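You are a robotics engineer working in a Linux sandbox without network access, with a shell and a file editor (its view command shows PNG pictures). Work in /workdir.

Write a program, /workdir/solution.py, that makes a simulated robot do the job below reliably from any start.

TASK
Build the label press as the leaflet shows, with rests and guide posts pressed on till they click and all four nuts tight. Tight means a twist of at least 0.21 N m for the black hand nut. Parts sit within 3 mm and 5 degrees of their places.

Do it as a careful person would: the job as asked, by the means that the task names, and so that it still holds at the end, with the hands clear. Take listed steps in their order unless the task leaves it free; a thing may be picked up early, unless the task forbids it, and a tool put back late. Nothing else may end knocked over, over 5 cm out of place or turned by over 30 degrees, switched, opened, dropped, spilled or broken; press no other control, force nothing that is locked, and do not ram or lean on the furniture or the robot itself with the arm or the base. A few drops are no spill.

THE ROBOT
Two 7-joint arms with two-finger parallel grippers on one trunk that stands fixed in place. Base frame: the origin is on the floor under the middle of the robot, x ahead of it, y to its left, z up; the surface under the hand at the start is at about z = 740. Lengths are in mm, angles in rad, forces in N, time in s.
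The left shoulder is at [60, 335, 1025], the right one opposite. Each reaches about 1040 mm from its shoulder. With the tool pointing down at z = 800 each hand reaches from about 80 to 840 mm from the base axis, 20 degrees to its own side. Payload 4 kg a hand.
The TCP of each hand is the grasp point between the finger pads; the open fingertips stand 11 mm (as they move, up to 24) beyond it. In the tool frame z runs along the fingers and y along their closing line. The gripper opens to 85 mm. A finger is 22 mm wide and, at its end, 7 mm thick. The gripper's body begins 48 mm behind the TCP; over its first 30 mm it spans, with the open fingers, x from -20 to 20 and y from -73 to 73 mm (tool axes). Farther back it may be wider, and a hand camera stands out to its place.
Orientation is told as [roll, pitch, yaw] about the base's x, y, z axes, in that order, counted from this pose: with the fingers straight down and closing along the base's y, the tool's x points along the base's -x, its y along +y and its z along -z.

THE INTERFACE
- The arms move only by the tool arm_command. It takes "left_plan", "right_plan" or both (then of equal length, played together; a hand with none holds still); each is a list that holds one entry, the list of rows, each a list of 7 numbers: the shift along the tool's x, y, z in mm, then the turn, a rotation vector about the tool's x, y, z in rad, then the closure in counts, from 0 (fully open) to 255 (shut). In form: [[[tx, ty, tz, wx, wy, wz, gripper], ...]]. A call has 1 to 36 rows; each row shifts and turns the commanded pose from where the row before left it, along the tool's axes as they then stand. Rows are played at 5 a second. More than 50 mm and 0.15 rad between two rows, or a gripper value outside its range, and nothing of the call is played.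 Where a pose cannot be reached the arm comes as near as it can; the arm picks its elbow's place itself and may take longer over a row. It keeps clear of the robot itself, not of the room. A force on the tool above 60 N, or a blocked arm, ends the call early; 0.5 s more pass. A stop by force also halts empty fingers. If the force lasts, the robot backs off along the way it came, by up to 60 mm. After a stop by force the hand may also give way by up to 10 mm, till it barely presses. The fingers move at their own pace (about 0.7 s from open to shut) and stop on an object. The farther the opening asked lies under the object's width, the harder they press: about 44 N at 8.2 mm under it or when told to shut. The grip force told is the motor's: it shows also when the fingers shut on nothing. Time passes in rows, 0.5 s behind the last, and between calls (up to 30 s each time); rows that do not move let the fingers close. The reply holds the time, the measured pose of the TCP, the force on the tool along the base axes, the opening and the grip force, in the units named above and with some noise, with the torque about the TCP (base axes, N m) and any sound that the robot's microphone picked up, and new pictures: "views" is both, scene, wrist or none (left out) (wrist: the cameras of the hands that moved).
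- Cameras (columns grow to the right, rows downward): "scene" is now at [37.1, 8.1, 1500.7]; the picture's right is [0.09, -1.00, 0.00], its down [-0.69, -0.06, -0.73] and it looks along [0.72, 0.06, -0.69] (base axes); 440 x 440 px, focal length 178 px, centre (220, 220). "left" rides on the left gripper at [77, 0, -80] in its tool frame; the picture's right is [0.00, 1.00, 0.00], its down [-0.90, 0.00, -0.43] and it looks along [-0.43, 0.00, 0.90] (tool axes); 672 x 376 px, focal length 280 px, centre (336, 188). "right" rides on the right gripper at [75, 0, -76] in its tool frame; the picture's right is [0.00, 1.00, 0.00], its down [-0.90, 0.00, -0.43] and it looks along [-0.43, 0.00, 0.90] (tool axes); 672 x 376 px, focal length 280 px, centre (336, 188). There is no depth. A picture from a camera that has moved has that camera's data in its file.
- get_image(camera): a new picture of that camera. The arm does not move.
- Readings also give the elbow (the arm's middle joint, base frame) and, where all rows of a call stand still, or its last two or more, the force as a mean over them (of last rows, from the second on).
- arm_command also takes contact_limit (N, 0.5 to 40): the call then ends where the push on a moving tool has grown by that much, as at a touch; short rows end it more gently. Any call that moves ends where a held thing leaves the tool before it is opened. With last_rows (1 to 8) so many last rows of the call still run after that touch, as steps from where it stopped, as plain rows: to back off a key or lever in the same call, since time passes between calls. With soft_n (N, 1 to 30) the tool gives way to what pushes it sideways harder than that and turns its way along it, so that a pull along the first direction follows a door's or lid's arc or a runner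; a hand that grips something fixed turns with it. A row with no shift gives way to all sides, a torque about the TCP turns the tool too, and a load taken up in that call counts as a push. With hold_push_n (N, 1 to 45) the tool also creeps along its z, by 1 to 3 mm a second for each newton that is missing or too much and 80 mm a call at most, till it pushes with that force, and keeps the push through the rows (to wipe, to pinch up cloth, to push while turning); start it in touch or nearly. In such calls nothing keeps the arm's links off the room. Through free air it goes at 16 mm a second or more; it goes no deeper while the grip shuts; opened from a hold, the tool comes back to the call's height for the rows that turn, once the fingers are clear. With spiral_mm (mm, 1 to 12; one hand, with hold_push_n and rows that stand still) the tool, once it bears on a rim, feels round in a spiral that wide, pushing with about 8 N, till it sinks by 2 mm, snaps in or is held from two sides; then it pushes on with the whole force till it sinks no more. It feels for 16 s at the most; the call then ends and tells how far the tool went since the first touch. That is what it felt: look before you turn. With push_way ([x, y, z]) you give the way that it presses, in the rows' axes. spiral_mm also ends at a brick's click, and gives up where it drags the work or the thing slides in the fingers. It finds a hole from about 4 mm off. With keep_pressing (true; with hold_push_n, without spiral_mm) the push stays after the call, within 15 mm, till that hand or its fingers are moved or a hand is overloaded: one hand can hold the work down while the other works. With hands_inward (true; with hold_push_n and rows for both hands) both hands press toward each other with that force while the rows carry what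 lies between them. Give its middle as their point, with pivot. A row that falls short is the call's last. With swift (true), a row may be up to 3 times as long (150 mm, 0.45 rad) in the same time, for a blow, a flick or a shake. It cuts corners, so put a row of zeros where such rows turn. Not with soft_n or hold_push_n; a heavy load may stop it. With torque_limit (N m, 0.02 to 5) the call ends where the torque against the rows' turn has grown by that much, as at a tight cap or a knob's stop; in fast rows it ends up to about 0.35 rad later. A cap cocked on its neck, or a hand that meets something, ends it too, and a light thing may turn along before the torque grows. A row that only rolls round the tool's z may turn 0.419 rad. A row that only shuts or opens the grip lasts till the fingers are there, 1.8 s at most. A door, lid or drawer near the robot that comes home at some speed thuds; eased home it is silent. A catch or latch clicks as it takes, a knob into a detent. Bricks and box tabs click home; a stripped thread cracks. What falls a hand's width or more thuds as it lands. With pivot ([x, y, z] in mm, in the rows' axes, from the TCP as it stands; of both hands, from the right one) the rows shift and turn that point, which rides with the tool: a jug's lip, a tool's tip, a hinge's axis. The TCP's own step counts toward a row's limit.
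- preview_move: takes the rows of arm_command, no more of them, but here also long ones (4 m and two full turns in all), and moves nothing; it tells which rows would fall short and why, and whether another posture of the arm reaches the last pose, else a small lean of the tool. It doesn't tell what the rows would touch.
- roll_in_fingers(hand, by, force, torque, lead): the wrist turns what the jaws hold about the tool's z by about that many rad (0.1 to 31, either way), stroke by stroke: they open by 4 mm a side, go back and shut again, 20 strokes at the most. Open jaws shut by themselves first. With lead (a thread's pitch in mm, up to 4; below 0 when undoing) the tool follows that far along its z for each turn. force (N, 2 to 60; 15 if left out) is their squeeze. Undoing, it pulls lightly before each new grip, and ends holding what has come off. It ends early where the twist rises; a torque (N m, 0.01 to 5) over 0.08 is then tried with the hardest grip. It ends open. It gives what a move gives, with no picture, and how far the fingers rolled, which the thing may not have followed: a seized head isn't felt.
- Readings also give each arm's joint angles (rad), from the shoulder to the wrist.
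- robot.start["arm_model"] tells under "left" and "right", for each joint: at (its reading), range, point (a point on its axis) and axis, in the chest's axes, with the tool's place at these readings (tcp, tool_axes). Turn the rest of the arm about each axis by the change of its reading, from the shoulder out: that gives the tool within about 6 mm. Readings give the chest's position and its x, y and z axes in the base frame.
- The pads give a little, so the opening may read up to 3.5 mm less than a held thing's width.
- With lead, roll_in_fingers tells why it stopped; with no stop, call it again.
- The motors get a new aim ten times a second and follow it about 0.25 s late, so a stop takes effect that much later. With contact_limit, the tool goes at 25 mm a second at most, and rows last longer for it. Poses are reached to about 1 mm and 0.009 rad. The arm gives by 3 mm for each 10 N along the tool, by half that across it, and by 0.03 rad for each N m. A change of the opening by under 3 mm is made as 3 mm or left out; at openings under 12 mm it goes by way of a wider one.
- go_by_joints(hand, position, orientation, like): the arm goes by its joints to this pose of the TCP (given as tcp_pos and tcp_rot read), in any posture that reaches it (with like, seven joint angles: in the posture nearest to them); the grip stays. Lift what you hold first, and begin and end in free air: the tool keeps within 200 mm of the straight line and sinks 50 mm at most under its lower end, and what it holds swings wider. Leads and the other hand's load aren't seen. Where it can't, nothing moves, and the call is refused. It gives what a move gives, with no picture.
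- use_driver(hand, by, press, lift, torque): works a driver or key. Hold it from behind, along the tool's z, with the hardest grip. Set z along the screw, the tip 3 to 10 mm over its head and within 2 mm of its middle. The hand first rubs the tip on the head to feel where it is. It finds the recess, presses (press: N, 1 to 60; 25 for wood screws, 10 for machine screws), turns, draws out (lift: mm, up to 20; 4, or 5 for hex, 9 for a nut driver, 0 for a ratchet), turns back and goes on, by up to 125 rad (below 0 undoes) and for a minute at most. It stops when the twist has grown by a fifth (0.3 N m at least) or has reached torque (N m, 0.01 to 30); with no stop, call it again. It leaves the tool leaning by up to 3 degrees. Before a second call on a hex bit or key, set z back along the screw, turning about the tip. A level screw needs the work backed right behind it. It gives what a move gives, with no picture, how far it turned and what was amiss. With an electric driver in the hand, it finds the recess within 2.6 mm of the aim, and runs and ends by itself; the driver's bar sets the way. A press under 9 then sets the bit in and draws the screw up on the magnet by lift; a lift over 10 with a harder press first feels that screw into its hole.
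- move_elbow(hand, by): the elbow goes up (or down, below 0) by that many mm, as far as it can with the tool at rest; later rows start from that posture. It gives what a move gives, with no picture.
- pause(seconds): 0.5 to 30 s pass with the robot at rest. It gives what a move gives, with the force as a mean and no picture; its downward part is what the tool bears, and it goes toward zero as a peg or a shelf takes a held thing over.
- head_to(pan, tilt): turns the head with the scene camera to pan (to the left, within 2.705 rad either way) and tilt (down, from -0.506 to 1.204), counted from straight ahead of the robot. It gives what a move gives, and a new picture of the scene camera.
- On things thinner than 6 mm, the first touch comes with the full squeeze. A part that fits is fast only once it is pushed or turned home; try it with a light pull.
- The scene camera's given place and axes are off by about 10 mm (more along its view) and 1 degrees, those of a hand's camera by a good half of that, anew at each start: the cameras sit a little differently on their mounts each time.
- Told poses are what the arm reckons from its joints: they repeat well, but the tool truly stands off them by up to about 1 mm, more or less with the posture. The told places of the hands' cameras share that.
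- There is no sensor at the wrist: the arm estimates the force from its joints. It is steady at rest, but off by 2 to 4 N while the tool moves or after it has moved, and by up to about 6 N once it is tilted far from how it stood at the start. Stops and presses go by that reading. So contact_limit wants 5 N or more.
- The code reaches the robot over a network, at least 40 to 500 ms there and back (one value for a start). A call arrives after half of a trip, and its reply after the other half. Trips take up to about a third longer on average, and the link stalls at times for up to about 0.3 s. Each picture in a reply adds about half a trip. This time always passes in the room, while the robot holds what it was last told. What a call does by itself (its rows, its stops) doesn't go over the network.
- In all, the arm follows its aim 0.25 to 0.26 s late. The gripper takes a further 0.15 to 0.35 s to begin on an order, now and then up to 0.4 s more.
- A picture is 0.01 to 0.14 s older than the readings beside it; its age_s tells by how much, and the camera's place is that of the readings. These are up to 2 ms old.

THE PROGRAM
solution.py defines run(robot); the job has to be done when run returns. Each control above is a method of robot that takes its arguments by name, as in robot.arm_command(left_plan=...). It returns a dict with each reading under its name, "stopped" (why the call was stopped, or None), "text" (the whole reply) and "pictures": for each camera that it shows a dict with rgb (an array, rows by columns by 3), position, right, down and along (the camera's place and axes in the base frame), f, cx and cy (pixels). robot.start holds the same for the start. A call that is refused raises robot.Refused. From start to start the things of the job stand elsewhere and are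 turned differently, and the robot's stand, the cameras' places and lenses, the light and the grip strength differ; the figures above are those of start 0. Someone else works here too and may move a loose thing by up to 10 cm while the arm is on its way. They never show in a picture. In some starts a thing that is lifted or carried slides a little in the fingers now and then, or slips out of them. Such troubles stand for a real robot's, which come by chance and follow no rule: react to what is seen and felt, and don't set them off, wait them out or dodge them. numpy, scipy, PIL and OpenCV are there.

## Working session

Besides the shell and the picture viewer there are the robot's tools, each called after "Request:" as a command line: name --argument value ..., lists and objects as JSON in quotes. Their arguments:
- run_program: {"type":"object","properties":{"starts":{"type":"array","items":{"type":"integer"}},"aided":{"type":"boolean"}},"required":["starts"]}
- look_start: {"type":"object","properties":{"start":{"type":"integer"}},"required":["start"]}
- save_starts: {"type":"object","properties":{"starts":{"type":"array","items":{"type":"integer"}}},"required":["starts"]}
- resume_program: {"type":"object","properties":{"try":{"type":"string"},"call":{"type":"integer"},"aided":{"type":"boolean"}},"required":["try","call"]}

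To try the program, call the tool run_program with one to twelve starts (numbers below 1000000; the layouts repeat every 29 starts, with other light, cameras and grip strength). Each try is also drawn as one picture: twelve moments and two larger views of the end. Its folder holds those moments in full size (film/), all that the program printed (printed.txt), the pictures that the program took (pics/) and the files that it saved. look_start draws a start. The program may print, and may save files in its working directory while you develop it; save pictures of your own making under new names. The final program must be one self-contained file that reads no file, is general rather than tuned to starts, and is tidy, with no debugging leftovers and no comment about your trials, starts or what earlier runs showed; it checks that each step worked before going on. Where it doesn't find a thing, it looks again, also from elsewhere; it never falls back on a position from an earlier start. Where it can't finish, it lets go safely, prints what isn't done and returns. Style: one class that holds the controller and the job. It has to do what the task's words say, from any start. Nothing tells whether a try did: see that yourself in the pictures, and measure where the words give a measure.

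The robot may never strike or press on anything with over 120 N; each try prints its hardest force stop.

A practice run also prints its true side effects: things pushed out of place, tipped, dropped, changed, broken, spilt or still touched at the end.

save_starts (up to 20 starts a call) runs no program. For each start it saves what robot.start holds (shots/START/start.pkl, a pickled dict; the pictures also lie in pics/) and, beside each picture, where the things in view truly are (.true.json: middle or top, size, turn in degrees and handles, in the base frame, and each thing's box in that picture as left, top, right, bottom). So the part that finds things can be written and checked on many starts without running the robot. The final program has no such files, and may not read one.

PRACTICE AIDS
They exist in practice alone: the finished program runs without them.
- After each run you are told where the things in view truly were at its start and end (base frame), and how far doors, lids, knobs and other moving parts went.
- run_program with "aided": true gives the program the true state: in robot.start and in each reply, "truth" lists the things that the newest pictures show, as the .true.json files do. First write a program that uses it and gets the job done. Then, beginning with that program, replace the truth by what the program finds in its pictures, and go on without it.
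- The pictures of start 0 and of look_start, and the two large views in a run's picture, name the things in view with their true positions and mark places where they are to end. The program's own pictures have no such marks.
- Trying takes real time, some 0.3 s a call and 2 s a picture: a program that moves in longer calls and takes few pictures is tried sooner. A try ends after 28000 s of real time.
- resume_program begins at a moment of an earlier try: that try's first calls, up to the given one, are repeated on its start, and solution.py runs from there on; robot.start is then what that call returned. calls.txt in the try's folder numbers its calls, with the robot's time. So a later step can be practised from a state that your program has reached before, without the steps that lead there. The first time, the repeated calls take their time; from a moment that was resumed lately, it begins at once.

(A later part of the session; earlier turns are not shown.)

Request:
run_program --starts '[142,143,144,145,146,147,148,149,150,151,152,153]'

```text
start 142: the program ran to its end; ended at 1855 s after 503 calls; force stops 0; side effects: none; picture: runs/033_start142/film.png
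truly, at the start (base frame, mm): press board middle [786.0, -28.0, 776.0], turned -90.0 degrees; white platen middle [577.0, 215.0, 745.0], turned -101.0 degrees; hinge bar middle [836.0, -335.0, 759.0], turned -99.0 degrees; printing screen middle [772.0, 262.0, 750.0], turned -92.0 degrees; brass strip middle [625.0, 57.0, 745.0], turned -88.0 degrees; blue bearing block middle [739.0, -193.0, 750.0], turned -87.0 degrees; yellow bearing top middle [729.0, -331.0, 747.0], turned -101.0 degrees; blue bearing block middle [715.0, -273.0, 750.0], turned -83.0 degrees; yellow bearing top middle [721.0, -404.0, 747.0], turned -67.0 degrees; red rubber rest middle [591.0, 336.0, 746.0], turned -123.0 degrees; red rubber rest middle [650.0, 430.0, 746.0], turned -102.0 degrees; white guide post middle [576.0, 107.0, 755.0], turned -75.0 degrees; white guide post middle [574.0, -20.0, 755.0], turned -101.0 degrees; black hand nut middle [613.0, -197.0, 748.0], turned -83.0 degrees; black hand nut middle [625.0, -250.0, 748.0], turned -77.0 degrees; black hand nut middle [549.0, -250.0, 748.0], turned -68.0 degrees
truly, at the end (base frame, mm): press board middle [785.0, -29.0, 776.0], turned -90.0 degrees; hinge bar middle [858.0, -29.0, 799.0], turned -90.0 degrees; printing screen middle [775.0, -28.0, 788.0], turned -90.0 degrees; brass strip middle [854.0, -28.0, 801.0], turned -90.0 degrees; blue bearing block middle [871.0, -141.0, 776.0], turned -90.0 degrees; yellow bearing top middle [871.0, 83.0, 793.0], turned -91.0 degrees; blue bearing block middle [871.0, 83.0, 776.0], turned -90.0 degrees; yellow bearing top middle [871.0, -141.0, 793.0], turned 90.0 degrees; white guide post middle [716.0, -135.0, 781.0], turned -106.0 degrees; white guide post middle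 [715.0, 76.0, 781.0], turned -103.0 degrees; black hand nut middle [892.0, -140.0, 808.0], turned -113.0 degrees; black hand nut middle [891.0, 84.0, 808.0], turned -81.0 degrees; black hand nut middle [853.0, -84.0, 814.0], turned -79.0 degrees; black hand nut middle [853.0, 26.0, 814.0], turned -46.0 degrees
TROUBLE step 14 RuntimeError('the brass strip slipped out of the fingers')
TROUBLE step 15 RuntimeError('the black hand nut slipped out of the fingers')
The press is built.
calls 503 t 1855.10

start 143: the program ran to its end; ended at 2310 s after 530 calls; force stops 0; side effects: none; picture: runs/033_start143/film.png
truly, at the start (base frame, mm): press board middle [799.0, 24.0, 776.0], turned -92.0 degrees; white platen middle [580.0, 227.0, 745.0], turned -77.0 degrees; hinge bar middle [885.0, -329.0, 759.0], turned -95.0 degrees; printing screen middle [780.0, 322.0, 750.0], turned -95.0 degrees; brass strip middle [569.0, 6.0, 745.0], turned -103.0 degrees; blue bearing block middle [771.0, -151.0, 750.0], turned -97.0 degrees; yellow bearing top middle [767.0, -315.0, 747.0], turned -113.0 degrees; blue bearing block middle [753.0, -233.0, 750.0], turned -59.0 degrees; yellow bearing top middle [719.0, -371.0, 747.0], turned -103.0 degrees; red rubber rest middle [644.0, 251.0, 746.0], turned -98.0 degrees; red rubber rest middle [611.0, 419.0, 746.0], turned -68.0 degrees; white guide post middle [635.0, 27.0, 755.0], turned -107.0 degrees; white guide post middle [690.0, -244.0, 755.0], turned -123.0 degrees; black hand nut middle [566.0, -189.0, 748.0], turned -99.0 degrees; black hand nut middle [682.0, -169.0, 748.0], turned -87.0 degrees; black hand nut middle [618.0, -211.0, 748.0], turned -77.0 degrees
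truly, at the end (base frame, mm): press board middle [796.0, 25.0, 776.0], turned -92.0 degrees; hinge bar middle [868.0, 23.0, 799.0], turned -92.0 degrees; printing screen middle [785.0, 25.0, 788.0], turned -92.0 degrees; brass strip middle [864.0, 22.0, 801.0], turned -92.0 degrees; blue bearing block middle [878.0, -89.0, 776.0], turned -92.0 degrees; yellow bearing top middle [878.0, -89.0, 793.0], turned -92.0 degrees; blue bearing block middle [884.0, 135.0, 776.0], turned -91.0 degrees; yellow bearing top middle [884.0, 134.0, 793.0], turned -91.0 degrees; white guide post middle [730.0, 133.0, 781.0], turned -94.0 degrees; white guide post middle [723.0, -78.0, 781.0], turned -107.0 degrees; black hand nut middle [899.0, -90.0, 808.0], turned -131.0 degrees; black hand nut middle [906.0, 134.0, 808.0], turned -109.0 degrees; black hand nut middle [861.0, -32.0, 814.0], turned -97.0 degrees; black hand nut middle [865.0, 78.0, 814.0], turned -88.0 degrees
TROUBLE step 4 RuntimeError('the board is not where it was')
The press is built.
calls 530 t 2310.30

start 144: the program ran to its end; ended at 1946 s after 468 calls; force stops 0; side effects: none; picture: runs/033_start144/film.png
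truly, at the start (base frame, mm): press board middle [797.0, -9.0, 776.0], turned -88.0 degrees; white platen middle [596.0, 246.0, 745.0], turned -101.0 degrees; hinge bar middle [826.0, -310.0, 759.0], turned -89.0 degrees; printing screen middle [784.0, 253.0, 750.0], turned -97.0 degrees; brass strip middle [552.0, 4.0, 745.0], turned -79.0 degrees; blue bearing block middle [730.0, -214.0, 750.0], turned -101.0 degrees; yellow bearing top middle [720.0, -334.0, 747.0], turned -83.0 degrees; blue bearing block middle [747.0, -267.0, 750.0], turned -76.0 degrees; yellow bearing top middle [715.0, -410.0, 747.0], turned -86.0 degrees; red rubber rest middle [689.0, 402.0, 746.0], turned -65.0 degrees; red rubber rest middle [650.0, 389.0, 746.0], turned -94.0 degrees; white guide post middle [542.0, 109.0, 755.0], turned -89.0 degrees; white guide post middle [591.0, -140.0, 755.0], turned -57.0 degrees; black hand nut middle [571.0, -190.0, 748.0], turned -85.0 degrees; black hand nut middle [625.0, -190.0, 748.0], turned -85.0 degrees; black hand nut middle [577.0, -301.0, 748.0], turned -52.0 degrees
truly, at the end (base frame, mm): press board middle [796.0, -9.0, 776.0], turned -89.0 degrees; hinge bar middle [867.0, -8.0, 799.0], turned -89.0 degrees; printing screen middle [784.0, -9.0, 788.0], turned -89.0 degrees; brass strip middle [863.0, -8.0, 801.0], turned -90.0 degrees; blue bearing block middle [882.0, -120.0, 776.0], turned -89.0 degrees; yellow bearing top middle [879.0, 103.0, 793.0], turned -89.0 degrees; blue bearing block middle [879.0, 104.0, 776.0], turned -89.0 degrees; yellow bearing top middle [882.0, -120.0, 793.0], turned -89.0 degrees; white guide post middle [727.0, -116.0, 781.0], turned -103.0 degrees; white guide post middle [725.0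, 95.0, 781.0], turned -43.0 degrees; black hand nut middle [863.0, -63.0, 814.0], turned -97.0 degrees; black hand nut middle [901.0, 104.0, 808.0], turned -84.0 degrees; black hand nut middle [862.0, 47.0, 814.0], turned -67.0 degrees; black hand nut middle [903.0, -120.0, 808.0], turned -89.0 degrees
The press is built.
calls 468 t 1945.80

start 145: the program ran to its end; ended at 1856 s after 504 calls; force stops 0; side effects: none; picture: runs/033_start145/film.png
truly, at the start (base frame, mm): press board middle [798.0, -8.0, 776.0], turned -87.0 degrees; white platen middle [570.0, 260.0, 745.0], turned -80.0 degrees; hinge bar middle [847.0, -337.0, 759.0], turned -88.0 degrees; printing screen middle [775.0, 325.0, 750.0], turned -88.0 degrees; brass strip middle [595.0, -3.0, 745.0], turned -66.0 degrees; blue bearing block middle [738.0, -208.0, 750.0], turned -88.0 degrees; yellow bearing top middle [764.0, -329.0, 747.0], turned -100.0 degrees; blue bearing block middle [751.0, -277.0, 750.0], turned -84.0 degrees; yellow bearing top middle [715.0, -398.0, 747.0], turned -83.0 degrees; red rubber rest middle [568.0, 344.0, 746.0], turned -73.0 degrees; red rubber rest middle [618.0, 365.0, 746.0], turned -102.0 degrees; white guide post middle [591.0, 153.0, 755.0], turned -108.0 degrees; white guide post middle [552.0, -130.0, 755.0], turned -68.0 degrees; black hand nut middle [606.0, -202.0, 748.0], turned -77.0 degrees; black hand nut middle [677.0, -271.0, 748.0], turned -92.0 degrees; black hand nut middle [685.0, -327.0, 748.0], turned -108.0 degrees
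truly, at the end (base frame, mm): press board middle [796.0, -7.0, 776.0], turned -87.0 degrees; hinge bar middle [868.0, -3.0, 799.0], turned -87.0 degrees; printing screen middle [785.0, -7.0, 788.0], turned -87.0 degrees; brass strip middle [864.0, -2.0, 801.0], turned -86.0 degrees; blue bearing block middle [888.0, -113.0, 776.0], turned -87.0 degrees; yellow bearing top middle [875.0, 110.0, 793.0], turned -87.0 degrees; blue bearing block middle [875.0, 110.0, 776.0], turned -87.0 degrees; yellow bearing top middle [888.0, -113.0, 793.0], turned 93.0 degrees; white guide post middle [720.0, 94.0, 781.0], turned -122.0 degrees; white guide post middle [732.0, -117.0, 781.0], turned -81.0 degrees; black hand nut middle [895.0, 111.0, 808.0], turned -42.0 degrees; black hand nut middle [860.0, 52.0, 814.0], turned -93.0 degrees; black hand nut middle [908.0, -113.0, 808.0], turned -123.0 degrees; black hand nut middle [867.0, -58.0, 814.0], turned -85.0 degrees
TROUBLE step 12 RuntimeError('the black hand nut slipped out of the fingers')
The press is built.
calls 504 t 1855.50

start 146: the program ran to its end; ended at 1542 s after 420 calls; force stops 0; side effects: none; picture: runs/033_start146/film.png
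truly, at the start (base frame, mm): press board middle [766.0, 15.0, 776.0], turned -79.0 degrees; white platen middle [635.0, 258.0, 745.0], turned -80.0 degrees; hinge bar middle [864.0, -340.0, 759.0], turned -78.0 degrees; printing screen middle [797.0, 315.0, 750.0], turned -82.0 degrees; brass strip middle [574.0, 20.0, 745.0], turned -85.0 degrees; blue bearing block middle [719.0, -213.0, 750.0], turned -81.0 degrees; yellow bearing top middle [752.0, -328.0, 747.0], turned -84.0 degrees; blue bearing block middle [722.0, -272.0, 750.0], turned -83.0 degrees; yellow bearing top middle [726.0, -409.0, 747.0], turned -109.0 degrees; red rubber rest middle [655.0, 341.0, 746.0], turned -89.0 degrees; red rubber rest middle [568.0, 356.0, 746.0], turned -110.0 degrees; white guide post middle [569.0, 123.0, 755.0], turned -96.0 degrees; white guide post middle [549.0, -84.0, 755.0], turned -78.0 degrees; black hand nut middle [588.0, -212.0, 748.0], turned -76.0 degrees; black hand nut middle [648.0, -278.0, 748.0], turned -105.0 degrees; black hand nut middle [625.0, -332.0, 748.0], turned -121.0 degrees
truly, at the end (base frame, mm): press board middle [766.0, 13.0, 776.0], turned -79.0 degrees; hinge bar middle [836.0, 28.0, 799.0], turned -79.0 degrees; printing screen middle [755.0, 12.0, 788.0], turned -79.0 degrees; brass strip middle [832.0, 27.0, 801.0], turned -79.0 degrees; blue bearing block middle [828.0, 140.0, 776.0], turned -79.0 degrees; yellow bearing top middle [828.0, 139.0, 793.0], turned -80.0 degrees; blue bearing block middle [871.0, -80.0, 776.0], turned -79.0 degrees; yellow bearing top middle [870.0, -80.0, 793.0], turned -79.0 degrees; white guide post middle [717.0, -104.0, 781.0], turned -83.0 degrees; white guide post middle [677.0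, 103.0, 781.0], turned -52.0 degrees; black hand nut middle [849.0, 143.0, 808.0], turned -66.0 degrees; black hand nut middle [842.0, -27.0, 814.0], turned -96.0 degrees; black hand nut middle [891.0, -77.0, 808.0], turned -119.0 degrees; black hand nut middle [821.0, 81.0, 814.0], turned -92.0 degrees
The press is built.
calls 420 t 1541.80

start 147: the program ran to its end; ended at 1698 s after 430 calls; force stops 0; side effects: none; picture: runs/033_start147/film.png
truly, at the start (base frame, mm): press board middle [773.0, 13.0, 776.0], turned -99.0 degrees; white platen middle [625.0, 247.0, 745.0], turned -88.0 degrees; hinge bar middle [848.0, -317.0, 759.0], turned -94.0 degrees; printing screen middle [796.0, 305.0, 750.0], turned -98.0 degrees; brass strip middle [563.0, -3.0, 745.0], turned -106.0 degrees; blue bearing block middle [723.0, -197.0, 750.0], turned -109.0 degrees; yellow bearing top middle [765.0, -323.0, 747.0], turned -109.0 degrees; blue bearing block middle [753.0, -258.0, 750.0], turned -70.0 degrees; yellow bearing top middle [745.0, -415.0, 747.0], turned -95.0 degrees; red rubber rest middle [651.0, 356.0, 746.0], turned -100.0 degrees; red rubber rest middle [591.0, 419.0, 746.0], turned -55.0 degrees; white guide post middle [597.0, 157.0, 755.0], turned -126.0 degrees; white guide post middle [602.0, -107.0, 755.0], turned -101.0 degrees; black hand nut middle [611.0, -178.0, 748.0], turned -93.0 degrees; black hand nut middle [666.0, -252.0, 748.0], turned -106.0 degrees; black hand nut middle [633.0, -325.0, 748.0], turned -69.0 degrees
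truly, at the end (base frame, mm): press board middle [770.0, 13.0, 776.0], turned -99.0 degrees; hinge bar middle [841.0, 3.0, 799.0], turned -99.0 degrees; printing screen middle [759.0, 15.0, 788.0], turned -99.0 degrees; brass strip middle [837.0, 3.0, 801.0], turned -99.0 degrees; blue bearing block middle [837.0, -111.0, 776.0], turned -99.0 degrees; yellow bearing top middle [837.0, -110.0, 793.0], turned -98.0 degrees; blue bearing block middle [871.0, 111.0, 776.0], turned -98.0 degrees; yellow bearing top middle [871.0, 111.0, 793.0], turned -98.0 degrees; white guide post middle [717.0, 128.0, 781.0], turned -132.0 degrees; white guide post middle [685.0, -81.0, 781.0], turned -112.0 degrees; black hand nut middle [858.0, -114.0, 808.0], turned -133.0 degrees; black hand nut middle [892.0, 107.0, 808.0], turned -131.0 degrees; black hand nut middle [828.0, -51.0, 814.0], turned -85.0 degrees; black hand nut middle [845.0, 58.0, 814.0], turned -61.0 degrees
The press is built.
calls 430 t 1697.40

start 148: the program ran to its end; ended at 2177 s after 616 calls; force stops 0; side effects: none; picture: runs/033_start148/film.png
truly, at the start (base frame, mm): press board middle [741.0, 32.0, 776.0], turned -86.0 degrees; white platen middle [568.0, 248.0, 745.0], turned -98.0 degrees; hinge bar middle [895.0, -302.0, 759.0], turned -73.0 degrees; printing screen middle [784.0, 323.0, 750.0], turned -101.0 degrees; brass strip middle [552.0, -21.0, 745.0], turned -92.0 degrees; blue bearing block middle [756.0, -205.0, 750.0], turned -115.0 degrees; yellow bearing top middle [718.0, -328.0, 747.0], turned -95.0 degrees; blue bearing block middle [751.0, -276.0, 750.0], turned -102.0 degrees; yellow bearing top middle [735.0, -394.0, 747.0], turned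 -120.0 degrees; red rubber rest middle [633.0, 361.0, 746.0], turned -65.0 degrees; red rubber rest middle [542.0, 372.0, 746.0], turned -77.0 degrees; white guide post middle [554.0, 112.0, 755.0], turned -72.0 degrees; white guide post middle [544.0, -163.0, 755.0], turned -61.0 degrees; black hand nut middle [665.0, -156.0, 748.0], turned -92.0 degrees; black hand nut middle [648.0, -245.0, 748.0], turned -106.0 degrees; black hand nut middle [559.0, -248.0, 748.0], turned -97.0 degrees
truly, at the end (base frame, mm): press board middle [739.0, 32.0, 776.0], turned -87.0 degrees; hinge bar middle [811.0, 35.0, 799.0], turned -87.0 degrees; printing screen middle [727.0, 30.0, 788.0], turned -86.0 degrees; brass strip middle [806.0, 34.0, 801.0], turned -87.0 degrees; blue bearing block middle [831.0, -74.0, 776.0], turned -87.0 degrees; yellow bearing top middle [817.0, 148.0, 793.0], turned -86.0 degrees; blue bearing block middle [818.0, 148.0, 776.0], turned -87.0 degrees; yellow bearing top middle [831.0, -75.0, 793.0], turned -87.0 degrees; white guide post middle [663.0, 133.0, 781.0], turned -85.0 degrees; white guide post middle [675.0, -78.0, 781.0], turned -42.0 degrees; black hand nut middle [851.0, -74.0, 808.0], turned 45.0 degrees; black hand nut middle [838.0, 150.0, 808.0], turned -104.0 degrees; black hand nut middle [809.0, -20.0, 814.0], turned -108.0 degrees; black hand nut middle [803.0, 90.0, 814.0], turned -108.0 degrees
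TROUBLE step 6 RuntimeError('the black hand nut slipped out of the fingers')
TROUBLE step 11 RuntimeError('the black hand nut does not sit in its place')
The press is built.
calls 616 t 2176.50

start 149: the program ran to its end; ended at 1619 s after 425 calls; force stops 0; side effects: none; picture: runs/033_start149/film.png
truly, at the start (base frame, mm): press board middle [800.0, 18.0, 776.0], turned -96.0 degrees; white platen middle [586.0, 222.0, 745.0], turned -111.0 degrees; hinge bar middle [871.0, -331.0, 759.0], turned -87.0 degrees; printing screen middle [784.0, 298.0, 750.0], turned -92.0 degrees; brass strip middle [581.0, 22.0, 745.0], turned -90.0 degrees; blue bearing block middle [761.0, -220.0, 750.0], turned -89.0 degrees; yellow bearing top middle [758.0, -313.0, 747.0], turned -93.0 degrees; blue bearing block middle [716.0, -269.0, 750.0], turned -97.0 degrees; yellow bearing top middle [738.0, -393.0, 747.0], turned -62.0 degrees; red rubber rest middle [541.0, 306.0, 746.0], turned -79.0 degrees; red rubber rest middle [577.0, 362.0, 746.0], turned -83.0 degrees; white guide post middle [621.0, 134.0, 755.0], turned -81.0 degrees; white guide post middle [700.0, -175.0, 755.0], turned -94.0 degrees; black hand nut middle [644.0, -202.0, 748.0], turned -112.0 degrees; black hand nut middle [570.0, -215.0, 748.0], turned -117.0 degrees; black hand nut middle [543.0, -296.0, 748.0], turned -85.0 degrees
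truly, at the end (base frame, mm): press board middle [798.0, 19.0, 776.0], turned -97.0 degrees; hinge bar middle [869.0, 9.0, 799.0], turned -97.0 degrees; printing screen middle [786.0, 20.0, 788.0], turned -97.0 degrees; brass strip middle [865.0, 10.0, 801.0], turned -97.0 degrees; blue bearing block middle [896.0, 119.0, 776.0], turned -97.0 degrees; yellow bearing top middle [896.0, 119.0, 793.0], turned -97.0 degrees; blue bearing block middle [868.0, -104.0, 776.0], turned -97.0 degrees; yellow bearing top middle [868.0, -104.0, 793.0], turned 83.0 degrees; white guide post middle [715.0, -77.0, 781.0], turned -106.0 degrees; white guide post middle [742.0, 132.0, 781.0], turned -71.0 degrees; black hand nut middle [917.0, 116.0, 808.0], turned -119.0 degrees; black hand nut middle [888.0, -106.0, 808.0], turned -154.0 degrees; black hand nut middle [857.0, -45.0, 814.0], turned -92.0 degrees; black hand nut middle [871.0, 64.0, 814.0], turned -73.0 degrees
The press is built.
calls 425 t 1619.40

start 150: the program ran to its end; ended at 1748 s after 418 calls; force stops 0; side effects: none; picture: runs/033_start150/film.png
truly, at the start (base frame, mm): press board middle [791.0, 25.0, 776.0], turned -93.0 degrees; white platen middle [590.0, 215.0, 745.0], turned -86.0 degrees; hinge bar middle [898.0, -270.0, 759.0], turned -104.0 degrees; printing screen middle [782.0, 291.0, 750.0], turned -97.0 degrees; brass strip middle [604.0, 15.0, 745.0], turned -82.0 degrees; blue bearing block middle [736.0, -187.0, 750.0], turned -100.0 degrees; yellow bearing top middle [787.0, -322.0, 747.0], turned -85.0 degrees; blue bearing block middle [764.0, -246.0, 750.0], turned -69.0 degrees; yellow bearing top middle [736.0, -422.0, 747.0], turned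 -64.0 degrees; red rubber rest middle [619.0, 312.0, 746.0], turned -77.0 degrees; red rubber rest middle [675.0, 435.0, 746.0], turned -91.0 degrees; white guide post middle [548.0, 106.0, 755.0], turned -72.0 degrees; white guide post middle [586.0, -121.0, 755.0], turned -66.0 degrees; black hand nut middle [629.0, -180.0, 748.0], turned -80.0 degrees; black hand nut middle [714.0, -316.0, 748.0], turned -78.0 degrees; black hand nut middle [581.0, -301.0, 748.0], turned -63.0 degrees
truly, at the end (base frame, mm): press board middle [788.0, 25.0, 776.0], turned -94.0 degrees; hinge bar middle [860.0, 20.0, 799.0], turned -94.0 degrees; printing screen middle [777.0, 26.0, 788.0], turned -94.0 degrees; brass strip middle [856.0, 20.0, 801.0], turned -94.0 degrees; blue bearing block middle [866.0, -92.0, 776.0], turned -94.0 degrees; yellow bearing top middle [880.0, 131.0, 793.0], turned -93.0 degrees; blue bearing block middle [880.0, 132.0, 776.0], turned -94.0 degrees; yellow bearing top middle [866.0, -92.0, 793.0], turned 86.0 degrees; white guide post middle [711.0, -76.0, 781.0], turned -75.0 degrees; white guide post middle [725.0, 134.0, 781.0], turned -37.0 degrees; black hand nut middle [886.0, -94.0, 808.0], turned -115.0 degrees; black hand nut middle [901.0, 130.0, 808.0], turned -67.0 degrees; black hand nut middle [858.0, 75.0, 814.0], turned -63.0 degrees; black hand nut middle [851.0, -34.0, 814.0], turned -60.0 degrees
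The press is built.
calls 418 t 1748.10

start 151: the program ran to its end; ended at 1642 s after 421 calls; force stops 0; side effects: none; picture: runs/033_start151/film.png
truly, at the start (base frame, mm): press board middle [801.0, 1.0, 776.0], turned -86.0 degrees; white platen middle [566.0, 239.0, 745.0], turned -90.0 degrees; hinge bar middle [834.0, -302.0, 759.0], turned -98.0 degrees; printing screen middle [774.0, 293.0, 750.0], turned -90.0 degrees; brass strip middle [604.0, -40.0, 745.0], turned -57.0 degrees; blue bearing block middle [733.0, -174.0, 750.0], turned -99.0 degrees; yellow bearing top middle [726.0, -321.0, 747.0], turned -88.0 degrees; blue bearing block middle [734.0, -273.0, 750.0], turned -74.0 degrees; yellow bearing top middle [722.0, -410.0, 747.0], turned -75.0 degrees; red rubber rest middle [630.0, 304.0, 746.0], turned -116.0 degrees; red rubber rest middle [539.0, 344.0, 746.0], turned -86.0 degrees; white guide post middle [623.0, 181.0, 755.0], turned -105.0 degrees; white guide post middle [624.0, -137.0, 755.0], turned -63.0 degrees; black hand nut middle [638.0, -186.0, 748.0], turned -95.0 degrees; black hand nut middle [577.0, -220.0, 748.0], turned -120.0 degrees; black hand nut middle [594.0, -286.0, 748.0], turned -77.0 degrees
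truly, at the end (base frame, mm): press board middle [800.0, 2.0, 776.0], turned -86.0 degrees; hinge bar middle [872.0, 8.0, 799.0], turned -86.0 degrees; printing screen middle [789.0, 1.0, 788.0], turned -86.0 degrees; brass strip middle [868.0, 7.0, 801.0], turned -86.0 degrees; blue bearing block middle [893.0, -103.0, 776.0], turned -86.0 degrees; yellow bearing top middle [876.0, 120.0, 793.0], turned -86.0 degrees; blue bearing block middle [877.0, 121.0, 776.0], turned -86.0 degrees; yellow bearing top middle [893.0, -103.0, 793.0], turned 94.0 degrees; white guide post middle [722.0, 102.0, 781.0], turned -117.0 degrees; white guide post middle [738.0, -108.0, 781.0], turned -57.0 degrees; black hand nut middle [914.0, -102.0, 808.0], turned -120.0 degrees; black hand nut middle [897.0, 122.0, 808.0], turned -119.0 degrees; black hand nut middle [863.0, 63.0, 814.0], turned -71.0 degrees; black hand nut middle [871.0, -47.0, 814.0], turned -124.0 degrees
The press is built.
calls 421 t 1641.50

start 152: the program ran to its end; ended at 1761 s after 425 calls; force stops 0; side effects: none; picture: runs/033_start152/film.png
truly, at the start (base frame, mm): press board middle [747.0, 36.0, 776.0], turned -89.0 degrees; white platen middle [624.0, 258.0, 745.0], turned -96.0 degrees; hinge bar middle [841.0, -273.0, 759.0], turned -99.0 degrees; printing screen middle [783.0, 322.0, 750.0], turned -89.0 degrees; brass strip middle [552.0, 27.0, 745.0], turned -84.0 degrees; blue bearing block middle [752.0, -201.0, 750.0], turned -74.0 degrees; yellow bearing top middle [732.0, -336.0, 747.0], turned -84.0 degrees; blue bearing block middle [733.0, -261.0, 750.0], turned -74.0 degrees; red rubber rest middle [556.0, 333.0, 746.0], turned -115.0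 degrees; red rubber rest middle [618.0, 404.0, 746.0], turned -67.0 degrees; white guide post middle [575.0, 174.0, 755.0], turned -80.0 degrees; white guide post middle [664.0, -156.0, 755.0], turned -73.0 degrees; black hand nut middle [599.0, -222.0, 748.0], turned -60.0 degrees; black hand nut middle [655.0, -224.0, 748.0], turned -78.0 degrees; black hand nut middle [573.0, -312.0, 748.0], turned -106.0 degrees; black hand nut middle [606.0, -423.0, 748.0], turned -113.0 degrees
truly, at the end (base frame, mm): press board middle [746.0, 36.0, 776.0], turned -88.0 degrees; hinge bar middle [818.0, 39.0, 799.0], turned -88.0 degrees; printing screen middle [735.0, 36.0, 788.0], turned -88.0 degrees; brass strip middle [813.0, 38.0, 801.0], turned -88.0 degrees; blue bearing block middle [827.0, 150.0, 776.0], turned -88.0 degrees; yellow bearing top middle [827.0, 150.0, 793.0], turned -88.0 degrees; blue bearing block middle [835.0, -73.0, 776.0], turned -88.0 degrees; yellow bearing top middle [835.0, -73.0, 793.0], turned 92.0 degrees; white guide post middle [673.0, 140.0, 781.0], turned -78.0 degrees; white guide post middle [679.0, -71.0, 781.0], turned -73.0 degrees; black hand nut middle [815.0, -17.0, 814.0], turned -75.0 degrees; black hand nut middle [848.0, 151.0, 808.0], turned -78.0 degrees; black hand nut middle [855.0, -72.0, 808.0], turned -118.0 degrees; black hand nut middle [811.0, 93.0, 814.0], turned -97.0 degrees
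The press is built.
calls 425 t 1760.90

start 153: the program ran to its end; ended at 2007 s after 446 calls; force stops 0; side effects: none; picture: runs/033_start153/film.png
truly, at the start (base frame, mm): press board middle [743.0, -21.0, 776.0], turned -89.0 degrees; white platen middle [625.0, 250.0, 745.0], turned -111.0 degrees; hinge bar middle [877.0, -336.0, 759.0], turned -109.0 degrees; printing screen middle [793.0, 322.0, 750.0], turned -81.0 degrees; brass strip middle [558.0, 16.0, 745.0], turned -104.0 degrees; blue bearing block middle [743.0, -216.0, 750.0], turned -88.0 degrees; yellow bearing top middle [726.0, -328.0, 747.0], turned -92.0 degrees; blue bearing block middle [762.0, -273.0, 750.0], turned -97.0 degrees; yellow bearing top middle [721.0, -421.0, 747.0], turned -61.0 degrees; red rubber rest middle [581.0, 346.0, 746.0], turned -80.0 degrees; red rubber rest middle [572.0, 420.0, 746.0], turned -121.0 degrees; white guide post middle [641.0, 153.0, 755.0], turned -64.0 degrees; white guide post middle [571.0, -130.0, 755.0], turned -78.0 degrees; black hand nut middle [666.0, -202.0, 748.0], turned -58.0 degrees; black hand nut middle [565.0, -179.0, 748.0], turned -88.0 degrees; black hand nut middle [597.0, -272.0, 748.0], turned -112.0 degrees
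truly, at the end (base frame, mm): press board middle [741.0, -21.0, 776.0], turned -89.0 degrees; hinge bar middle [813.0, -20.0, 799.0], turned -89.0 degrees; printing screen middle [729.0, -22.0, 788.0], turned -88.0 degrees; brass strip middle [808.0, -20.0, 801.0], turned -89.0 degrees; blue bearing block middle [823.0, 93.0, 776.0], turned -88.0 degrees; yellow bearing top middle [823.0, 92.0, 793.0], turned -88.0 degrees; blue bearing block middle [829.0, -131.0, 776.0], turned -88.0 degrees; yellow bearing top middle [828.0, -131.0, 793.0], turned 91.0 degrees; white guide post middle [669.0, 83.0, 781.0], turned -77.0 degrees; white guide post middle [673.0, -128.0, 781.0], turned -75.0 degrees; black hand nut middle [845.0, 93.0, 808.0], turned -57.0 degrees; black hand nut middle [806.0, 35.0, 814.0], turned -118.0 degrees; black hand nut middle [809.0, -75.0, 814.0], turned -109.0 degrees; black hand nut middle [850.0, -131.0, 808.0], turned -101.0 degrees
The press is built.
calls 446 t 2006.80
```

```bash
cd /workdir; ls runs/033_start143 | grep -v "view_\|held_\|state_"; awk '/=== step 4/,/=== step 5/' runs/033_start143/log.txt | grep -v "File\|^    " | cut -c1-150 | head -60
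```

```text
calls.txt
film
film.png
log.txt
pics
printed.txt
solution.py
=== step 4 fit a white guide post after call 133 t 311.20
pick white guide post <810.5 -174.5 740.0 | -0.0 -0.0 -15.0> right cost 1.01 w 19 35 hd 15 lean 25
  #134 316.8 l 18 [491.8 529.2 979.8] hd -0 err [ 1.8 -0.8 -0.2] [-0.  -0.1 -0.4] F [1.2, -1.2, -3.6] T [0.12, -0.26, 0.02] op 85.2/0.1 J [-0.2  0.2  
  #135 321.1 r 18 [ 806.3 -175.1  846.7] hd 15 err [0.2 0.6 0.5] [ 0.1  0.  -0.1] F [0.3, -1.2, -1.0] T [0.23, 0.02, 0.16] op 84.8/0.1 J [ 0.2  1.  -0
  #136 view 35 right
  #137 323.4 r 4 [ 806.5 -175.5  811.1] hd 15 err [ 0.1 -0.1 -0.1] [0.1 0.  0.3] F [0.4, -1.1, -0.8] T [0.19, 0.11, 0.14] op 34.8/0.0 J [ 0.2  1.  -0.
  #138 326.2 r 11 [ 806.  -176.   771.1] hd 15 err [-0.4 -0.6 -0.1] [ 0.1  0.2 -0.1] F [0.6, -1.2, -1.7] T [0.33, 0.17, 0.19] op 34.8/0.0 J [ 0.2  1.1
  touch 10 left -0.14
  #139 327.5 r 1 [ 806.1 -176.   771.2] hd 15 err [-0.3 -0.6 -0. ] [ 0.1  0.  -0.1] F [0.8, -1.3, -1.7] T [0.33, 0.19, 0.19] op 18.4/26.6 J [ 0.2  1.1
picked True
  #140 333.6 r 27 [568.9 111.8 822.2] hd 44 err [ 0.1 -0.1 -0.5] [-0.1 -0.2 -0.4] F [-0.5, -0.3, -0.8] T [0.11, -0.05, 0.02] op 18.4/26.7 J [ 0.7  0.8
  #141 view 36 right
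  held <572.2 116.0 791.3 | -0.1 -0.2 14.3> share 0.95 moved [0.16 0.76 0.29] [-0.01 -0.01 -0.  ]
  board <640.6 9.6 765.6 | -0.1 0.1 -0.6> share 0.96 195.10
  #142 334.9 r 2 [568.8 112.4 814.5] hd 44 err [0.2 0.7 0.1] [-0.1  0.3  0.1] F [-1.9, -0.5, -1.1] T [0.12, -0.32, -0.04] op 18.4/26.3 J [ 0.7  0.8 -0
  #143 338.3 r 16 [569.7 113.2 805.6] hd 44 err [ 1.1  1.5 12.2] [ 0.5 -0.4  0. ] F [1.0, 0.4, -0.4] T [0.43, -0.14, 0.17] op 18.4/27.5 J [ 0.7  0.9 -
  touch 15 left 12.17
  #144 341.0 r 10 [569.6 113.3 805.5] hd 44 err [ 1.   1.6 12.1] [ 0.2 -0.5 -0.1] F [-0.3, -0.6, 13.0] T [0.3, -0.12, 0.14] op 18.4/27.1 J [ 0.7  0.9 
  touch 15 left 12.07
  #145 348.8 r 5 [566.9 111.3 805.1] hd 44 err [-1.7 -0.4 11.7] [ 0.8 -1.3 -0.1] F [0.2, -0.3, -1.1] T [0.28, -0.19, 0.07] op 18.4/27.0 J [ 0.7  0.8 -
  #146 350.3 r 4 [568.5 110.2 819.3] hd 44 err [ 1.6 -1.1 -3.1] [-0.2 -0.1 -0.1] F [1.5, -2.6, -9.8] T [0.2, -0.13, 0.02] op 18.4/26.0 J [ 0.7  0.8 -0
  #147 view 37 right
  held <574.9 116.9 790.4 | -0.2 -0.1 14.2> share 0.70 moved [ 4.05 -0.34  2.03] [ 0.    0.01 -0.  ]
  board <642.4 0.6 765.7 | 0.1 0.1 -1.1> share 0.43 190.80
TROUBLE step 4 RuntimeError('the board is not where it was')
Traceback (most recent call last):
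RuntimeError: the board is not where it was

clear_hands
put_down white guide post <585.0 200.0 740.0 | -0.2 -0.1 14.2> right w 19 tool <578.6 193.3 768.9 | 179.9 -24.9 44.1>
  #148 353.9 r 13 [577.3 194.4 786.1] hd 44 err [-1.3  1.1  3.2] [0.1 0.2 0.2] F [-0.2, -1.0, -2.2] T [0.22, -0.02, 0.17] op 18.4/26.5 J [ 0.8  1.  -0
  #149 view 38 right
  #150 357.2 r 12 [578.  194.  772.1] hd 44 err [-0.6  0.7  7.2] [ 0.3 -0.1  0.3] F [-0.6, -1.0, -1.4] T [0.16, -0.2, 0.18] op 18.4/26.5 J [ 0.8  1.  
  touch 8 left 7.19
  #151 358.5 r 1 [578.  194.  772.1] hd 44 err [0. 0. 0.] [0. 0. 0.] F [-0.3, -0.7, -2.1] T [0.15, -0.19, 0.2] op 34.8/0.0 J [ 0.8  1.  -0.   1.2  0.1
  #152 360.1 r 5 [577.8 194.1 847.4] hd 44 err [-0.2  0.1  0.3] [0. 0. 0.] F [-0.1, -0.8, -3.2] T [0.38, -0.01, 0.06] op 34.8/0.0 J [ 0.8  0.9 -0.   1
  #153 361.4 r 1 [577.8 194.1 847.1] hd 44 err [-0.2  0.1  0. ] [ 0. -0. -0.] F [0.0, -0.8, -3.2] T [0.39, -0.01, 0.06] op 44.8/0.1 J [ 0.8  0.9 -0.  
  #154 363.1 r 5 [578.5 193.8 896.9] hd 44 err [ 0.5 -0.2 -0.2] [ 0. -0. -0.] F [0.8, -0.8, -2.2] T [0.24, 0.04, -0.04] op 44.8/0.1 J [ 0.8  0.9 -0.  
  #155 367.9 r 21 [ 489.8 -530.8  980. ] hd -0 err [-0.2 -0.8  0. ] [-0.2  0.  -0. ] F [-0.8, -0.6, -0.7] T [0.13, 0.0, 0.11] op 44.8/0.1 J [-0.6  0.2
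  #156 371.8 l 16 [607.9  20.3 951.3] hd -20 err [-1.1 -0.4 -0.1] [-0.1  0.1 -0.2] F [1.0, -0.3, -0.8] T [-0.09, -0.04, -0.12] op 85.2/0.0 J [ 0.8  0.
  #157 view 39 left
  board <641.4 8.8 766.1 | -0.1 -0.0 0.1> share 0.85 549.30
find white guide post [585.   200.   740.04] fallen True
  #158 374.4 l 8 [552.9 213.  926.3] hd -23 err [-1.1  0.3  0.4] [ 0.2  0.  -0.1] F [2.4, -1.0, -3.1] T [0.04, -0.13, 0.0] op 85.2/0.0 J [ 0.3  0.4  0
  #159 view 40 left
  #160 377.0 l 8 [545.3 202.5 866.3] hd -16 err [-0.8  0.4  0.4] [-0.  -0.1 -0.3] F [1.1, -1.8, -0.9] T [0.08, -0.12, 0.12] op 85.2/0.0 J [ 0.4  0.5  
  #161 view 41 left
  #162 381.9 l 19 [563.4 279.1 848. ] hd -80 err [-0.5 -0.4  0. ] [-0.2 -0.1 -0.2] F [2.5, 0.2, 0.6] T [-0.14, -0.39, -0.28] op 85.2/0.0 J [-1.   1.2 
  #163 view 42 left
  #164 387.0 l 21 [595.4 188.2 870. ] hd -16 err [-1.  -0.2  0.6] [ 0.2 -0.1 -0.3] F [1.7, 0.8, -0.8] T [-0.22, 0.34, -0.1] op 85.2/0.1 J [ 0.3  0.7  
  #165 view 43 left
  #166 392.2 l 21 [521.8 126.3 848.3] hd 50 err [-1.  -0.3  0.3] [ 0.1 -0.2 -0.2] F [2.3, -1.4, -3.1] T [0.72, 0.03, 0.49] op 85.2/0.1 J [ 1.5  1.2  1
  #167 view 44 left
  #168 397.8 l 17 [489.6 530.3 980.3] hd -0 err [-0.4  0.3  0.3] [ 0.  0. -0.] F [2.3, -2.4, -1.5] T [0.46, 0.06, 0.17] op 85.2/0.0 J [-0.9  0.3 -0.3 
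  #169 399.1 l go_by_joints [489.8 530.2 980.5] hd -0 err [-0.2  0.2  0.5] [ 0.  0. -0.] F [2.0, -1.3, -1.8] T [0.23, 0.1, 0.06] op 85.2/0.1 J [-0.7  
closely white guide post [579.  193.5 750. ] views 41 -> <578.8 193.9 740.0 | 0.0 0.0 92.6> cpu 5.85
found <578.8 193.9 740.0 | 0.0 0.0 92.6>
pick white guide post <578.8 193.9 740.0 | 0.0 0.0 92.6> right cost 0.98 w 19 35 hd 48 lean 25
  #170 411.7 r 24 [576.  190.5 846.4] hd 48 err [ 0.2 -0.1  0.2] [-0.2  0.3 -0. ] F [-1.3, -1.0, -0.1] T [0.16, -0.16, 0.11] op 84.8/0.0 J [ 0.8  0.9 
  #171 view 45 right
```

```bash
cd /workdir && awk '/=== step 11/,/=== step 12/' runs/033_start148/log.txt | grep -v "File\|^    " | sed 's/ T \[[^]]*\]//; s/ J \[[^]]*\]//' | cut -c1-330 | head -75
```

```text
=== step 11 fit a black hand nut after call 251 t 548.00
pick black hand nut <620.2 -297.3 740.0 | -0.0 0.0 142.0> right cost 5.65 w 29.50 45.50 hd 7 lean 0
  #252 552.6 r 18 [ 620.2 -297.7  842.3] hd 7 err [-0.  -0.4  0.1] [ 0.2 -0.1  0.1] F [0.1, -0.5, 0.7] op 85.1/0.1 
  #253 view 62 right
  #254 554.2 r 4 [ 620.5 -297.2  807.6] hd 7 err [ 0.2 -0.2  0.4] [-0.1  0.2  0.1] F [1.8, 0.9, 2.0] op 45.1/0.0 
  #255 557.2 r 12 [ 620.4 -296.8  767. ] hd 7 err [ 0.1  0.2 -0.2] [-0.1  0.1  0.1] F [0.2, 0.5, 1.5] op 45.1/0.1 
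  touch 10 left -0.22
  #256 559.1 r 1 [ 620.1 -296.9  767.4] hd 7 err [-0.2  0.1  0.2] [-0.1 -0.3  0.1] F [0.6, 0.1, 3.3] op 29.6/37.5 
picked True
  #257 563.7 r 20 [ 716.4 -111.4  850.3] hd 16 err [ 1.  -0.1 -0.1] [ 0.1  0.  -0.1] F [-0.1, 0.1, 1.2] op 29.6/38.3 
  #258 view 63 right
  held <715.0 -112.3 822.1 | -0.1 -0.1 150.4> share 0.97 moved [-1.78 -0.47 -0.8 ] [-0.01  0.   -0.  ]
  board <609.8 -0.5 766.9 | -0.1 -0.6 0.8> share 0.83 447.90
  #259 564.9 r 2 [ 717.9 -110.6  845.8] hd 16 err [-0.5 -0.6 -0.1] [0.2 0.1 0. ] F [0.4, 0.1, 0.9] op 29.6/37.5 
  #260 567.3 r 9 [ 718.6 -109.5  838.2] hd 16 err [0.2 0.5 3.3] [-0.4  0.  -0. ] F [-1.1, -0.8, 4.6] op 29.6/37.9 
  touch 7 left 3.31
put_on left 7.81
  #261 568.9 r 1 [ 718.5 -109.6  838.1] hd 16 err [0.1 0.4 3.2] [-0.3  0.  -0. ] F [0.4, -0.3, 0.9] op 43.5/0.2 
  #262 569.9 r 2 [ 717.7 -110.4  837.1] hd 16 err [0.7 0.6 0.7] [-0.3  0.  -0. ] F [0.7, 0.2, 0.4] op 43.5/0.1 
  #263 572.5 r roll_in_fingers [ 717.  -110.5  836.7] hd 15 err [0.  0.5 0.3] [-0.4 -0.4 -0. ] F [0.9, 0.3, -0.1] op 0.0/28.9 fingers rolled: 0.0 strokes: 0 stopped: the jaws are shut, and hold nothing
  #264 573.9 r 1 [ 717.  -110.5  836.8] hd 15 err [0.  0.  0.1] [0. 0. 0.] F [1.0, 0.3, -0.1] op 43.2/0.0 
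  #265 574.9 r 2 [ 717.  -110.6  836.8] hd 15 err [ 0.  -0.1  0.1] [-0.   0.   0.1] F [1.0, 0.3, -0.2] op 43.2/0.0 
  #266 575.9 r 2 [ 717.4 -110.5  833.4] hd 16 err [0.4 0.5 0. ] [0.2 0.2 0. ] F [0.8, -0.4, 0.4] op 43.2/0.0 
  #267 578.0 r roll_in_fingers [ 717.8 -111.1  835.5] hd 16 err [ 0.8 -0.1  2.1] [ 0.1  0.2 -0. ] F [1.0, -0.1, 1.8] op 0.0/28.1 fingers rolled: 0.0 strokes: 0 stopped: the grip shut on nothing
  #268 579.4 r 1 [ 717.7 -110.8  835.4] hd 16 err [-0.1  0.3 -0.1] [0. 0. 0.] F [1.2, -0.1, 1.4] op 42.9/0.1 
  #269 580.3 r 2 [ 717.8 -110.8  835.6] hd 16 err [0.  0.3 0.1] [0. 0. 0.] F [1.1, -0.1, 1.4] op 42.9/0.0 
  #270 581.3 r 2 [ 716.5 -110.6  833.6] hd 16 err [-0.5  0.4  0.2] [ 0.1  0.2 -0. ] F [1.5, 1.2, 0.4] op 42.9/0.1 
  #271 630.9 r roll_in_fingers [ 715.  -112.4  832.5] hd -85 err [-2.  -1.4 -0.9] [   0.7    0.5 -100.5] F [-0.1, 1.1, -0.1] op 13.1/0.0 fingers rolled: 4.573 strokes: 6 stopped: it turns too hard, or the strokes slip, at about 0.17 N m
  #272 632.2 r 1 [ 715.1 -112.4  833. ] hd -85 err [0.1 0.  0.5] [0. 0. 0.] F [0.0, 1.0, 0.7] op 42.9/0.1 
  #273 634.4 r 6 [ 715.2 -112.7  832. ] hd 12 err [ 0.2 -0.3 -0.5] [-0.1  0.   0.1] F [-0.7, 0.5, 0.6] op 42.9/0.0 
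  #274 635.4 r 2 [ 717.  -110.9  833.2] hd 15 err [ 0.   0.1 -0.2] [ 0.  -0.1 -0.2] F [0.8, 1.0, 0.8] op 43.2/0.0 
  #275 661.7 r roll_in_fingers [ 717.1 -111.3  835.5] hd 5 err [ 0.1 -0.3  2.1] [  0.3   0.2 -10.7] F [1.0, 1.7, 1.9] op 0.0/30.5 fingers rolled: 0.14 strokes: 2 stopped: the grip shut on nothing
  #276 663.3 r 1 [ 717.  -111.2  835.7] hd 5 err [-0.1  0.1  0.2] [0.1 0.  0. ] F [1.0, 1.5, 1.2] op 43.5/0.0 
  #277 664.4 r 2 [ 717.3 -111.4  835.1] hd 14 err [ 0.2 -0.1 -0.4] [ 0.1 -0.1 -0.1] F [0.8, 1.1, 0.3] op 43.5/0.0 
  #278 665.4 r 2 [ 717.1 -110.8  833.5] hd 16 err [0.1 0.2 0.1] [-0.2  0.1  0.1] F [0.8, 0.1, 0.8] op 43.5/0.1 
  #279 668.2 r roll_in_fingers [ 717.5 -110.4  835.3] hd 16 err [0.5 0.6 1.9] [-0.2  0.1 -0. ] F [0.0, -0.1, 1.2] op 0.0/30.5 fingers rolled: 0.0 strokes: 0 stopped: the grip shut on nothing
  #280 669.6 r 1 [ 717.6 -110.1  835.5] hd 16 err [0.1 0.3 0.2] [-0.1 -0.  -0. ] F [-0.2, 0.2, 0.5] op 43.5/0.1 
  #281 670.6 r 2 [ 717.6 -110.1  835.6] hd 16 err [0.1 0.3 0.3] [-0.1 -0.  -0. ] F [-0.1, 0.1, 0.4] op 43.5/0.0 
  #282 671.6 r 2 [ 716.7 -111.3  834. ] hd 16 err [-0.3 -0.3  0.6] [-0.3  0.1 -0. ] F [0.3, 0.5, 0.2] op 43.5/0.0 
  #283 750.1 r roll_in_fingers [ 714.9 -111.5  831.9] hd -24 err [-2.1 -0.5 -1.5] [  0.7   0.7 -39.2] F [1.6, 0.9, 0.2] op 12.8/0.1 fingers rolled: 3.491 strokes: 10 stopped: it turns too hard, or the strokes slip, at about 0.17 N m
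  #284 751.3 r 1 [ 714.9 -111.5  831.9] hd -24 err [0. 0. 0.] [0. 0. 0.] F [1.7, 0.9, 0.3] op 42.9/0.1 
  #285 752.5 r 3 [ 715.2 -111.8  832. ] hd 8 err [ 0.3 -0.3  0.1] [-0.3  0.  -0. ] F [1.1, -0.4, 0.0] op 42.9/0.0 
  #286 753.5 r 2 [ 717.1 -111.1  833.2] hd 16 err [ 0.1 -0.1 -0.2] [-0.1 -0.  -0. ] F [1.6, 1.3, 0.1] op 42.9/0.1 
  #287 767.6 r roll_in_fingers [ 716.8 -111.   835.4] hd 14 err [-0.2 -0.   2. ] [-0.1  0.1 -1.3] F [1.4, 0.4, 0.4] op 0.0/30.6 fingers rolled: 0.017 strokes: 1 stopped: the grip shut on nothing
  #288 769.0 r 1 [ 716.8 -111.1  835.3] hd 14 err [ 0.  -0.1 -0.1] [0. 0. 0.] F [1.1, 0.1, 0.1] op 42.9/0.0 
  #289 769.9 r 2 [ 716.9 -111.   835.6] hd 15 err [0.1 0.  0.2] [ 0.  -0.  -0.2] F [0.6, 0.1, 0.2] op 42.9/0.1 
  #290 770.9 r 2 [ 717.1 -110.7  832.9] hd 16 err [ 0.1  0.3 -0.5] [-0.1 -0.   0.2] F [1.3, 0.0, 0.3] op 42.9/0.1 
  #291 806.6 r roll_in_fingers [ 715.3 -111.5  831.8] hd -61 err [-1.7 -0.5 -1.6] [  1.1   0.1 -76. ] F [1.0, 0.9, -0.1] op 13.1/0.1 fingers rolled: 0.995 strokes: 5 stopped: it turns too hard, or the strokes slip, at about 0.15 N m
  #292 807.8 r 1 [ 715.3 -111.5  831.8] hd -61 err [0. 0. 0.] [0. 0. 0.] F [1.0, 0.8, -0.2] op 43.2/0.1 
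  #293 809.8 r 5 [ 715.1 -112.2  831.2] hd 11 err [-0.2 -0.7 -0.6] [-0.   0.   0.5] F [1.2, -0.4, 0.2] op 43.2/0.0 
  #294 810.7 r 2 [ 716.9 -111.3  833.2] hd 16 err [-0.1 -0.3 -0.2] [ 0.1  0.1 -0. ] F [0.1, -0.3, 1.8] op 43.2/0.0 
  #295 847.3 r roll_in_fingers [ 715.8 -111.6  831.8] hd -58 err [-1.2 -0.6 -1.6] [  0.3   0.1 -73.2] F [1.9, -0.1, 1.5] op 13.1/0.0 fingers rolled: 0.995 strokes: 5 stopped: it turns too hard, or the strokes slip, at about 0.15 N m
  #296 848.6 r 1 [ 715.8 -111.6  831.8] hd -58 err [0. 0. 0.] [0. 0. 0.] F [2.0, -0.1, 1.6] op 43.2/0.0 
  #297 850.6 r 5 [ 715.4 -112.3  831.8] hd 11 err [-0.4 -0.7  0. ] [-0.1  0.  -0.1] F [2.2, 1.2, 0.6] op 43.2/0.0 
  #298 851.6 r 2 [ 716.7 -111.5  833.8] hd 16 err [-0.3 -0.5  0.4] [ 0.   0.1 -0. ] F [1.1, 0.5, 1.0] op 43.2/0.1 
  #299 854.1 r roll_in_fingers [ 717.1 -111.3  835.3] hd 16 err [ 0.1 -0.3  1.9] [ 0.   0.1 -0. ] F [1.0, 0.3, 1.9] op 0.0/27.7 fingers rolled: 0.0 strokes: 0 stopped: the grip shut on nothing
  #300 855.4 r 1 [ 717.1 -111.4  835.3] hd 16 err [ 0.  -0.1  0. ] [-0.   0.1 -0. ] F [1.5, 0.3, 1.1] op 43.2/0.0 
  #301 856.4 r 2 [ 717.1 -111.4  835.5] hd 16 err [ 0.  -0.1  0.2] [-0.  -0.   0.1] F [1.7, 0.2, 1.1] op 43.2/0.0 
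  #302 857.4 r 2 [ 717.1 -111.5  833. ] hd 16 err [ 0.1 -0.5 -0.4] [ 0.   0.2 -0. ] F [1.4, -0.1, 0.9] op 43.2/0.1 
  #303 859.4 r roll_in_fingers [ 716.8 -111.1  835.5] hd 16 err [-0.2 -0.1  2.1] [ 0.   0.2 -0. ] F [1.7, 0.1, 2.3] op 0.0/29.9 fingers rolled: 0.0 strokes: 0 stopped: the grip shut on nothing
  #304 860.8 r 1 [ 716.6 -111.1  835.4] hd 16 err [-0.2  0.  -0.1] [0. 0. 0.] F [1.7, 0.5, 1.1] op 43.2/0.1 
  #305 861.7 r 2 [ 716.7 -111.1  835.6] hd 16 err [-0.1  0.   0.1] [0. 0. 0.] F [1.7, 0.4, 1.3] op 43.2/0.0 
  #306 862.7 r 2 [ 716.6 -111.1  833.3] hd 16 err [-0.4 -0.1 -0.1] [ 0.   0.2 -0. ] F [1.8, 0.3, 0.9] op 43.2/0.1 
  #307 865.4 r roll_in_fingers [ 716.9 -111.2  835.4] hd 15 err [-0.1 -0.2  2. ] [ 0.  -0.2 -0.1] F [0.9, 0.6, 1.3] op 0.0/30.6 fingers rolled: 0.0 strokes: 0 stopped: the jaws are shut, and hold nothing
  #308 866.8 r 1 [ 717.  -111.4  835.5] hd 15 err [ 0.1 -0.2  0.1] [0. 0. 0.] F [1.2, 0.4, 1.3] op 43.2/0.1 
  #309 867.8 r 2 [ 717.  -111.4  835.6] hd 16 err [ 0.1 -0.2  0.2] [-0.1 -0.   0.2] F [1.0, 0.5, 1.7] op 43.2/0.2 
  #310 868.7 r 2 [ 717.4 -110.1  833.2] hd 15 err [ 0.4  0.9 -0.2] [-0.1  0.2 -0.1] F [1.4, 0.5, 2.4] op 43.2/0.1 
  #311 871.3 r roll_in_fingers [ 716.8 -110.4  835.4] hd 15 err [-0.2  0.6  2. ] [-0.1  0.3 -0.1] F [1.3, 1.1, 1.7] op 0.0/27.2 fingers rolled: 0.0 strokes: 0 stopped: the grip shut on nothing
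  #312 872.7 r 1 [ 716.7 -110.5  835.3] hd 15 err [-0.1 -0.1 -0.1] [0. 0. 0.] F [1.1, 0.6, 1.1] op 43.5/0.1 
  #313 873.7 r 2 [ 716.7 -110.5  835.4] hd 15 err [-0.1 -0.1  0. ] [0. 0. 0.] F [1.1, 0.7, 1.0] op 43.5/0.1 
  #314 874.6 r 2 [ 717.  -111.7  833.2] hd 15 err [ 0.  -0.7 -0.2] [-0.1  0.3 -0.1] F [1.3, 0.9, 0.6] op 43.5/0.1 
  #315 876.8 r roll_in_fingers [ 717.4 -110.9  835.5] hd 15 err [0.4 0.1 2.1] [ 0.  -0.1 -0.1] F [2.4, 0.4, 2.4] op 0.0/27.7 fingers rolled: 0.0 strokes: 0 stopped: the grip shut on nothing
  #316 878.2 r 1 [ 717.2 -110.7  835.4] hd 15 err [-0.2  0.2 -0.1] [-0.1  0.1 -0. ] F [2.0, 0.5, 0.5] op 42.9/0.0 
  #317 879.2 r 2 [ 717.3 -110.7  835.7] hd 16 err [-0.1  0.2  0.2] [-0.1 -0.   0.2] F [1.8, 0.5, 0.8] op 42.9/0.1 
  #318 880.2 r 2 [ 717.2 -110.9  833.3] hd 15 err [ 0.2  0.1 -0.1] [-0.  -0.1 -0.2] F [1.7, -0.1, 0.6] op 42.9/0.1 
```

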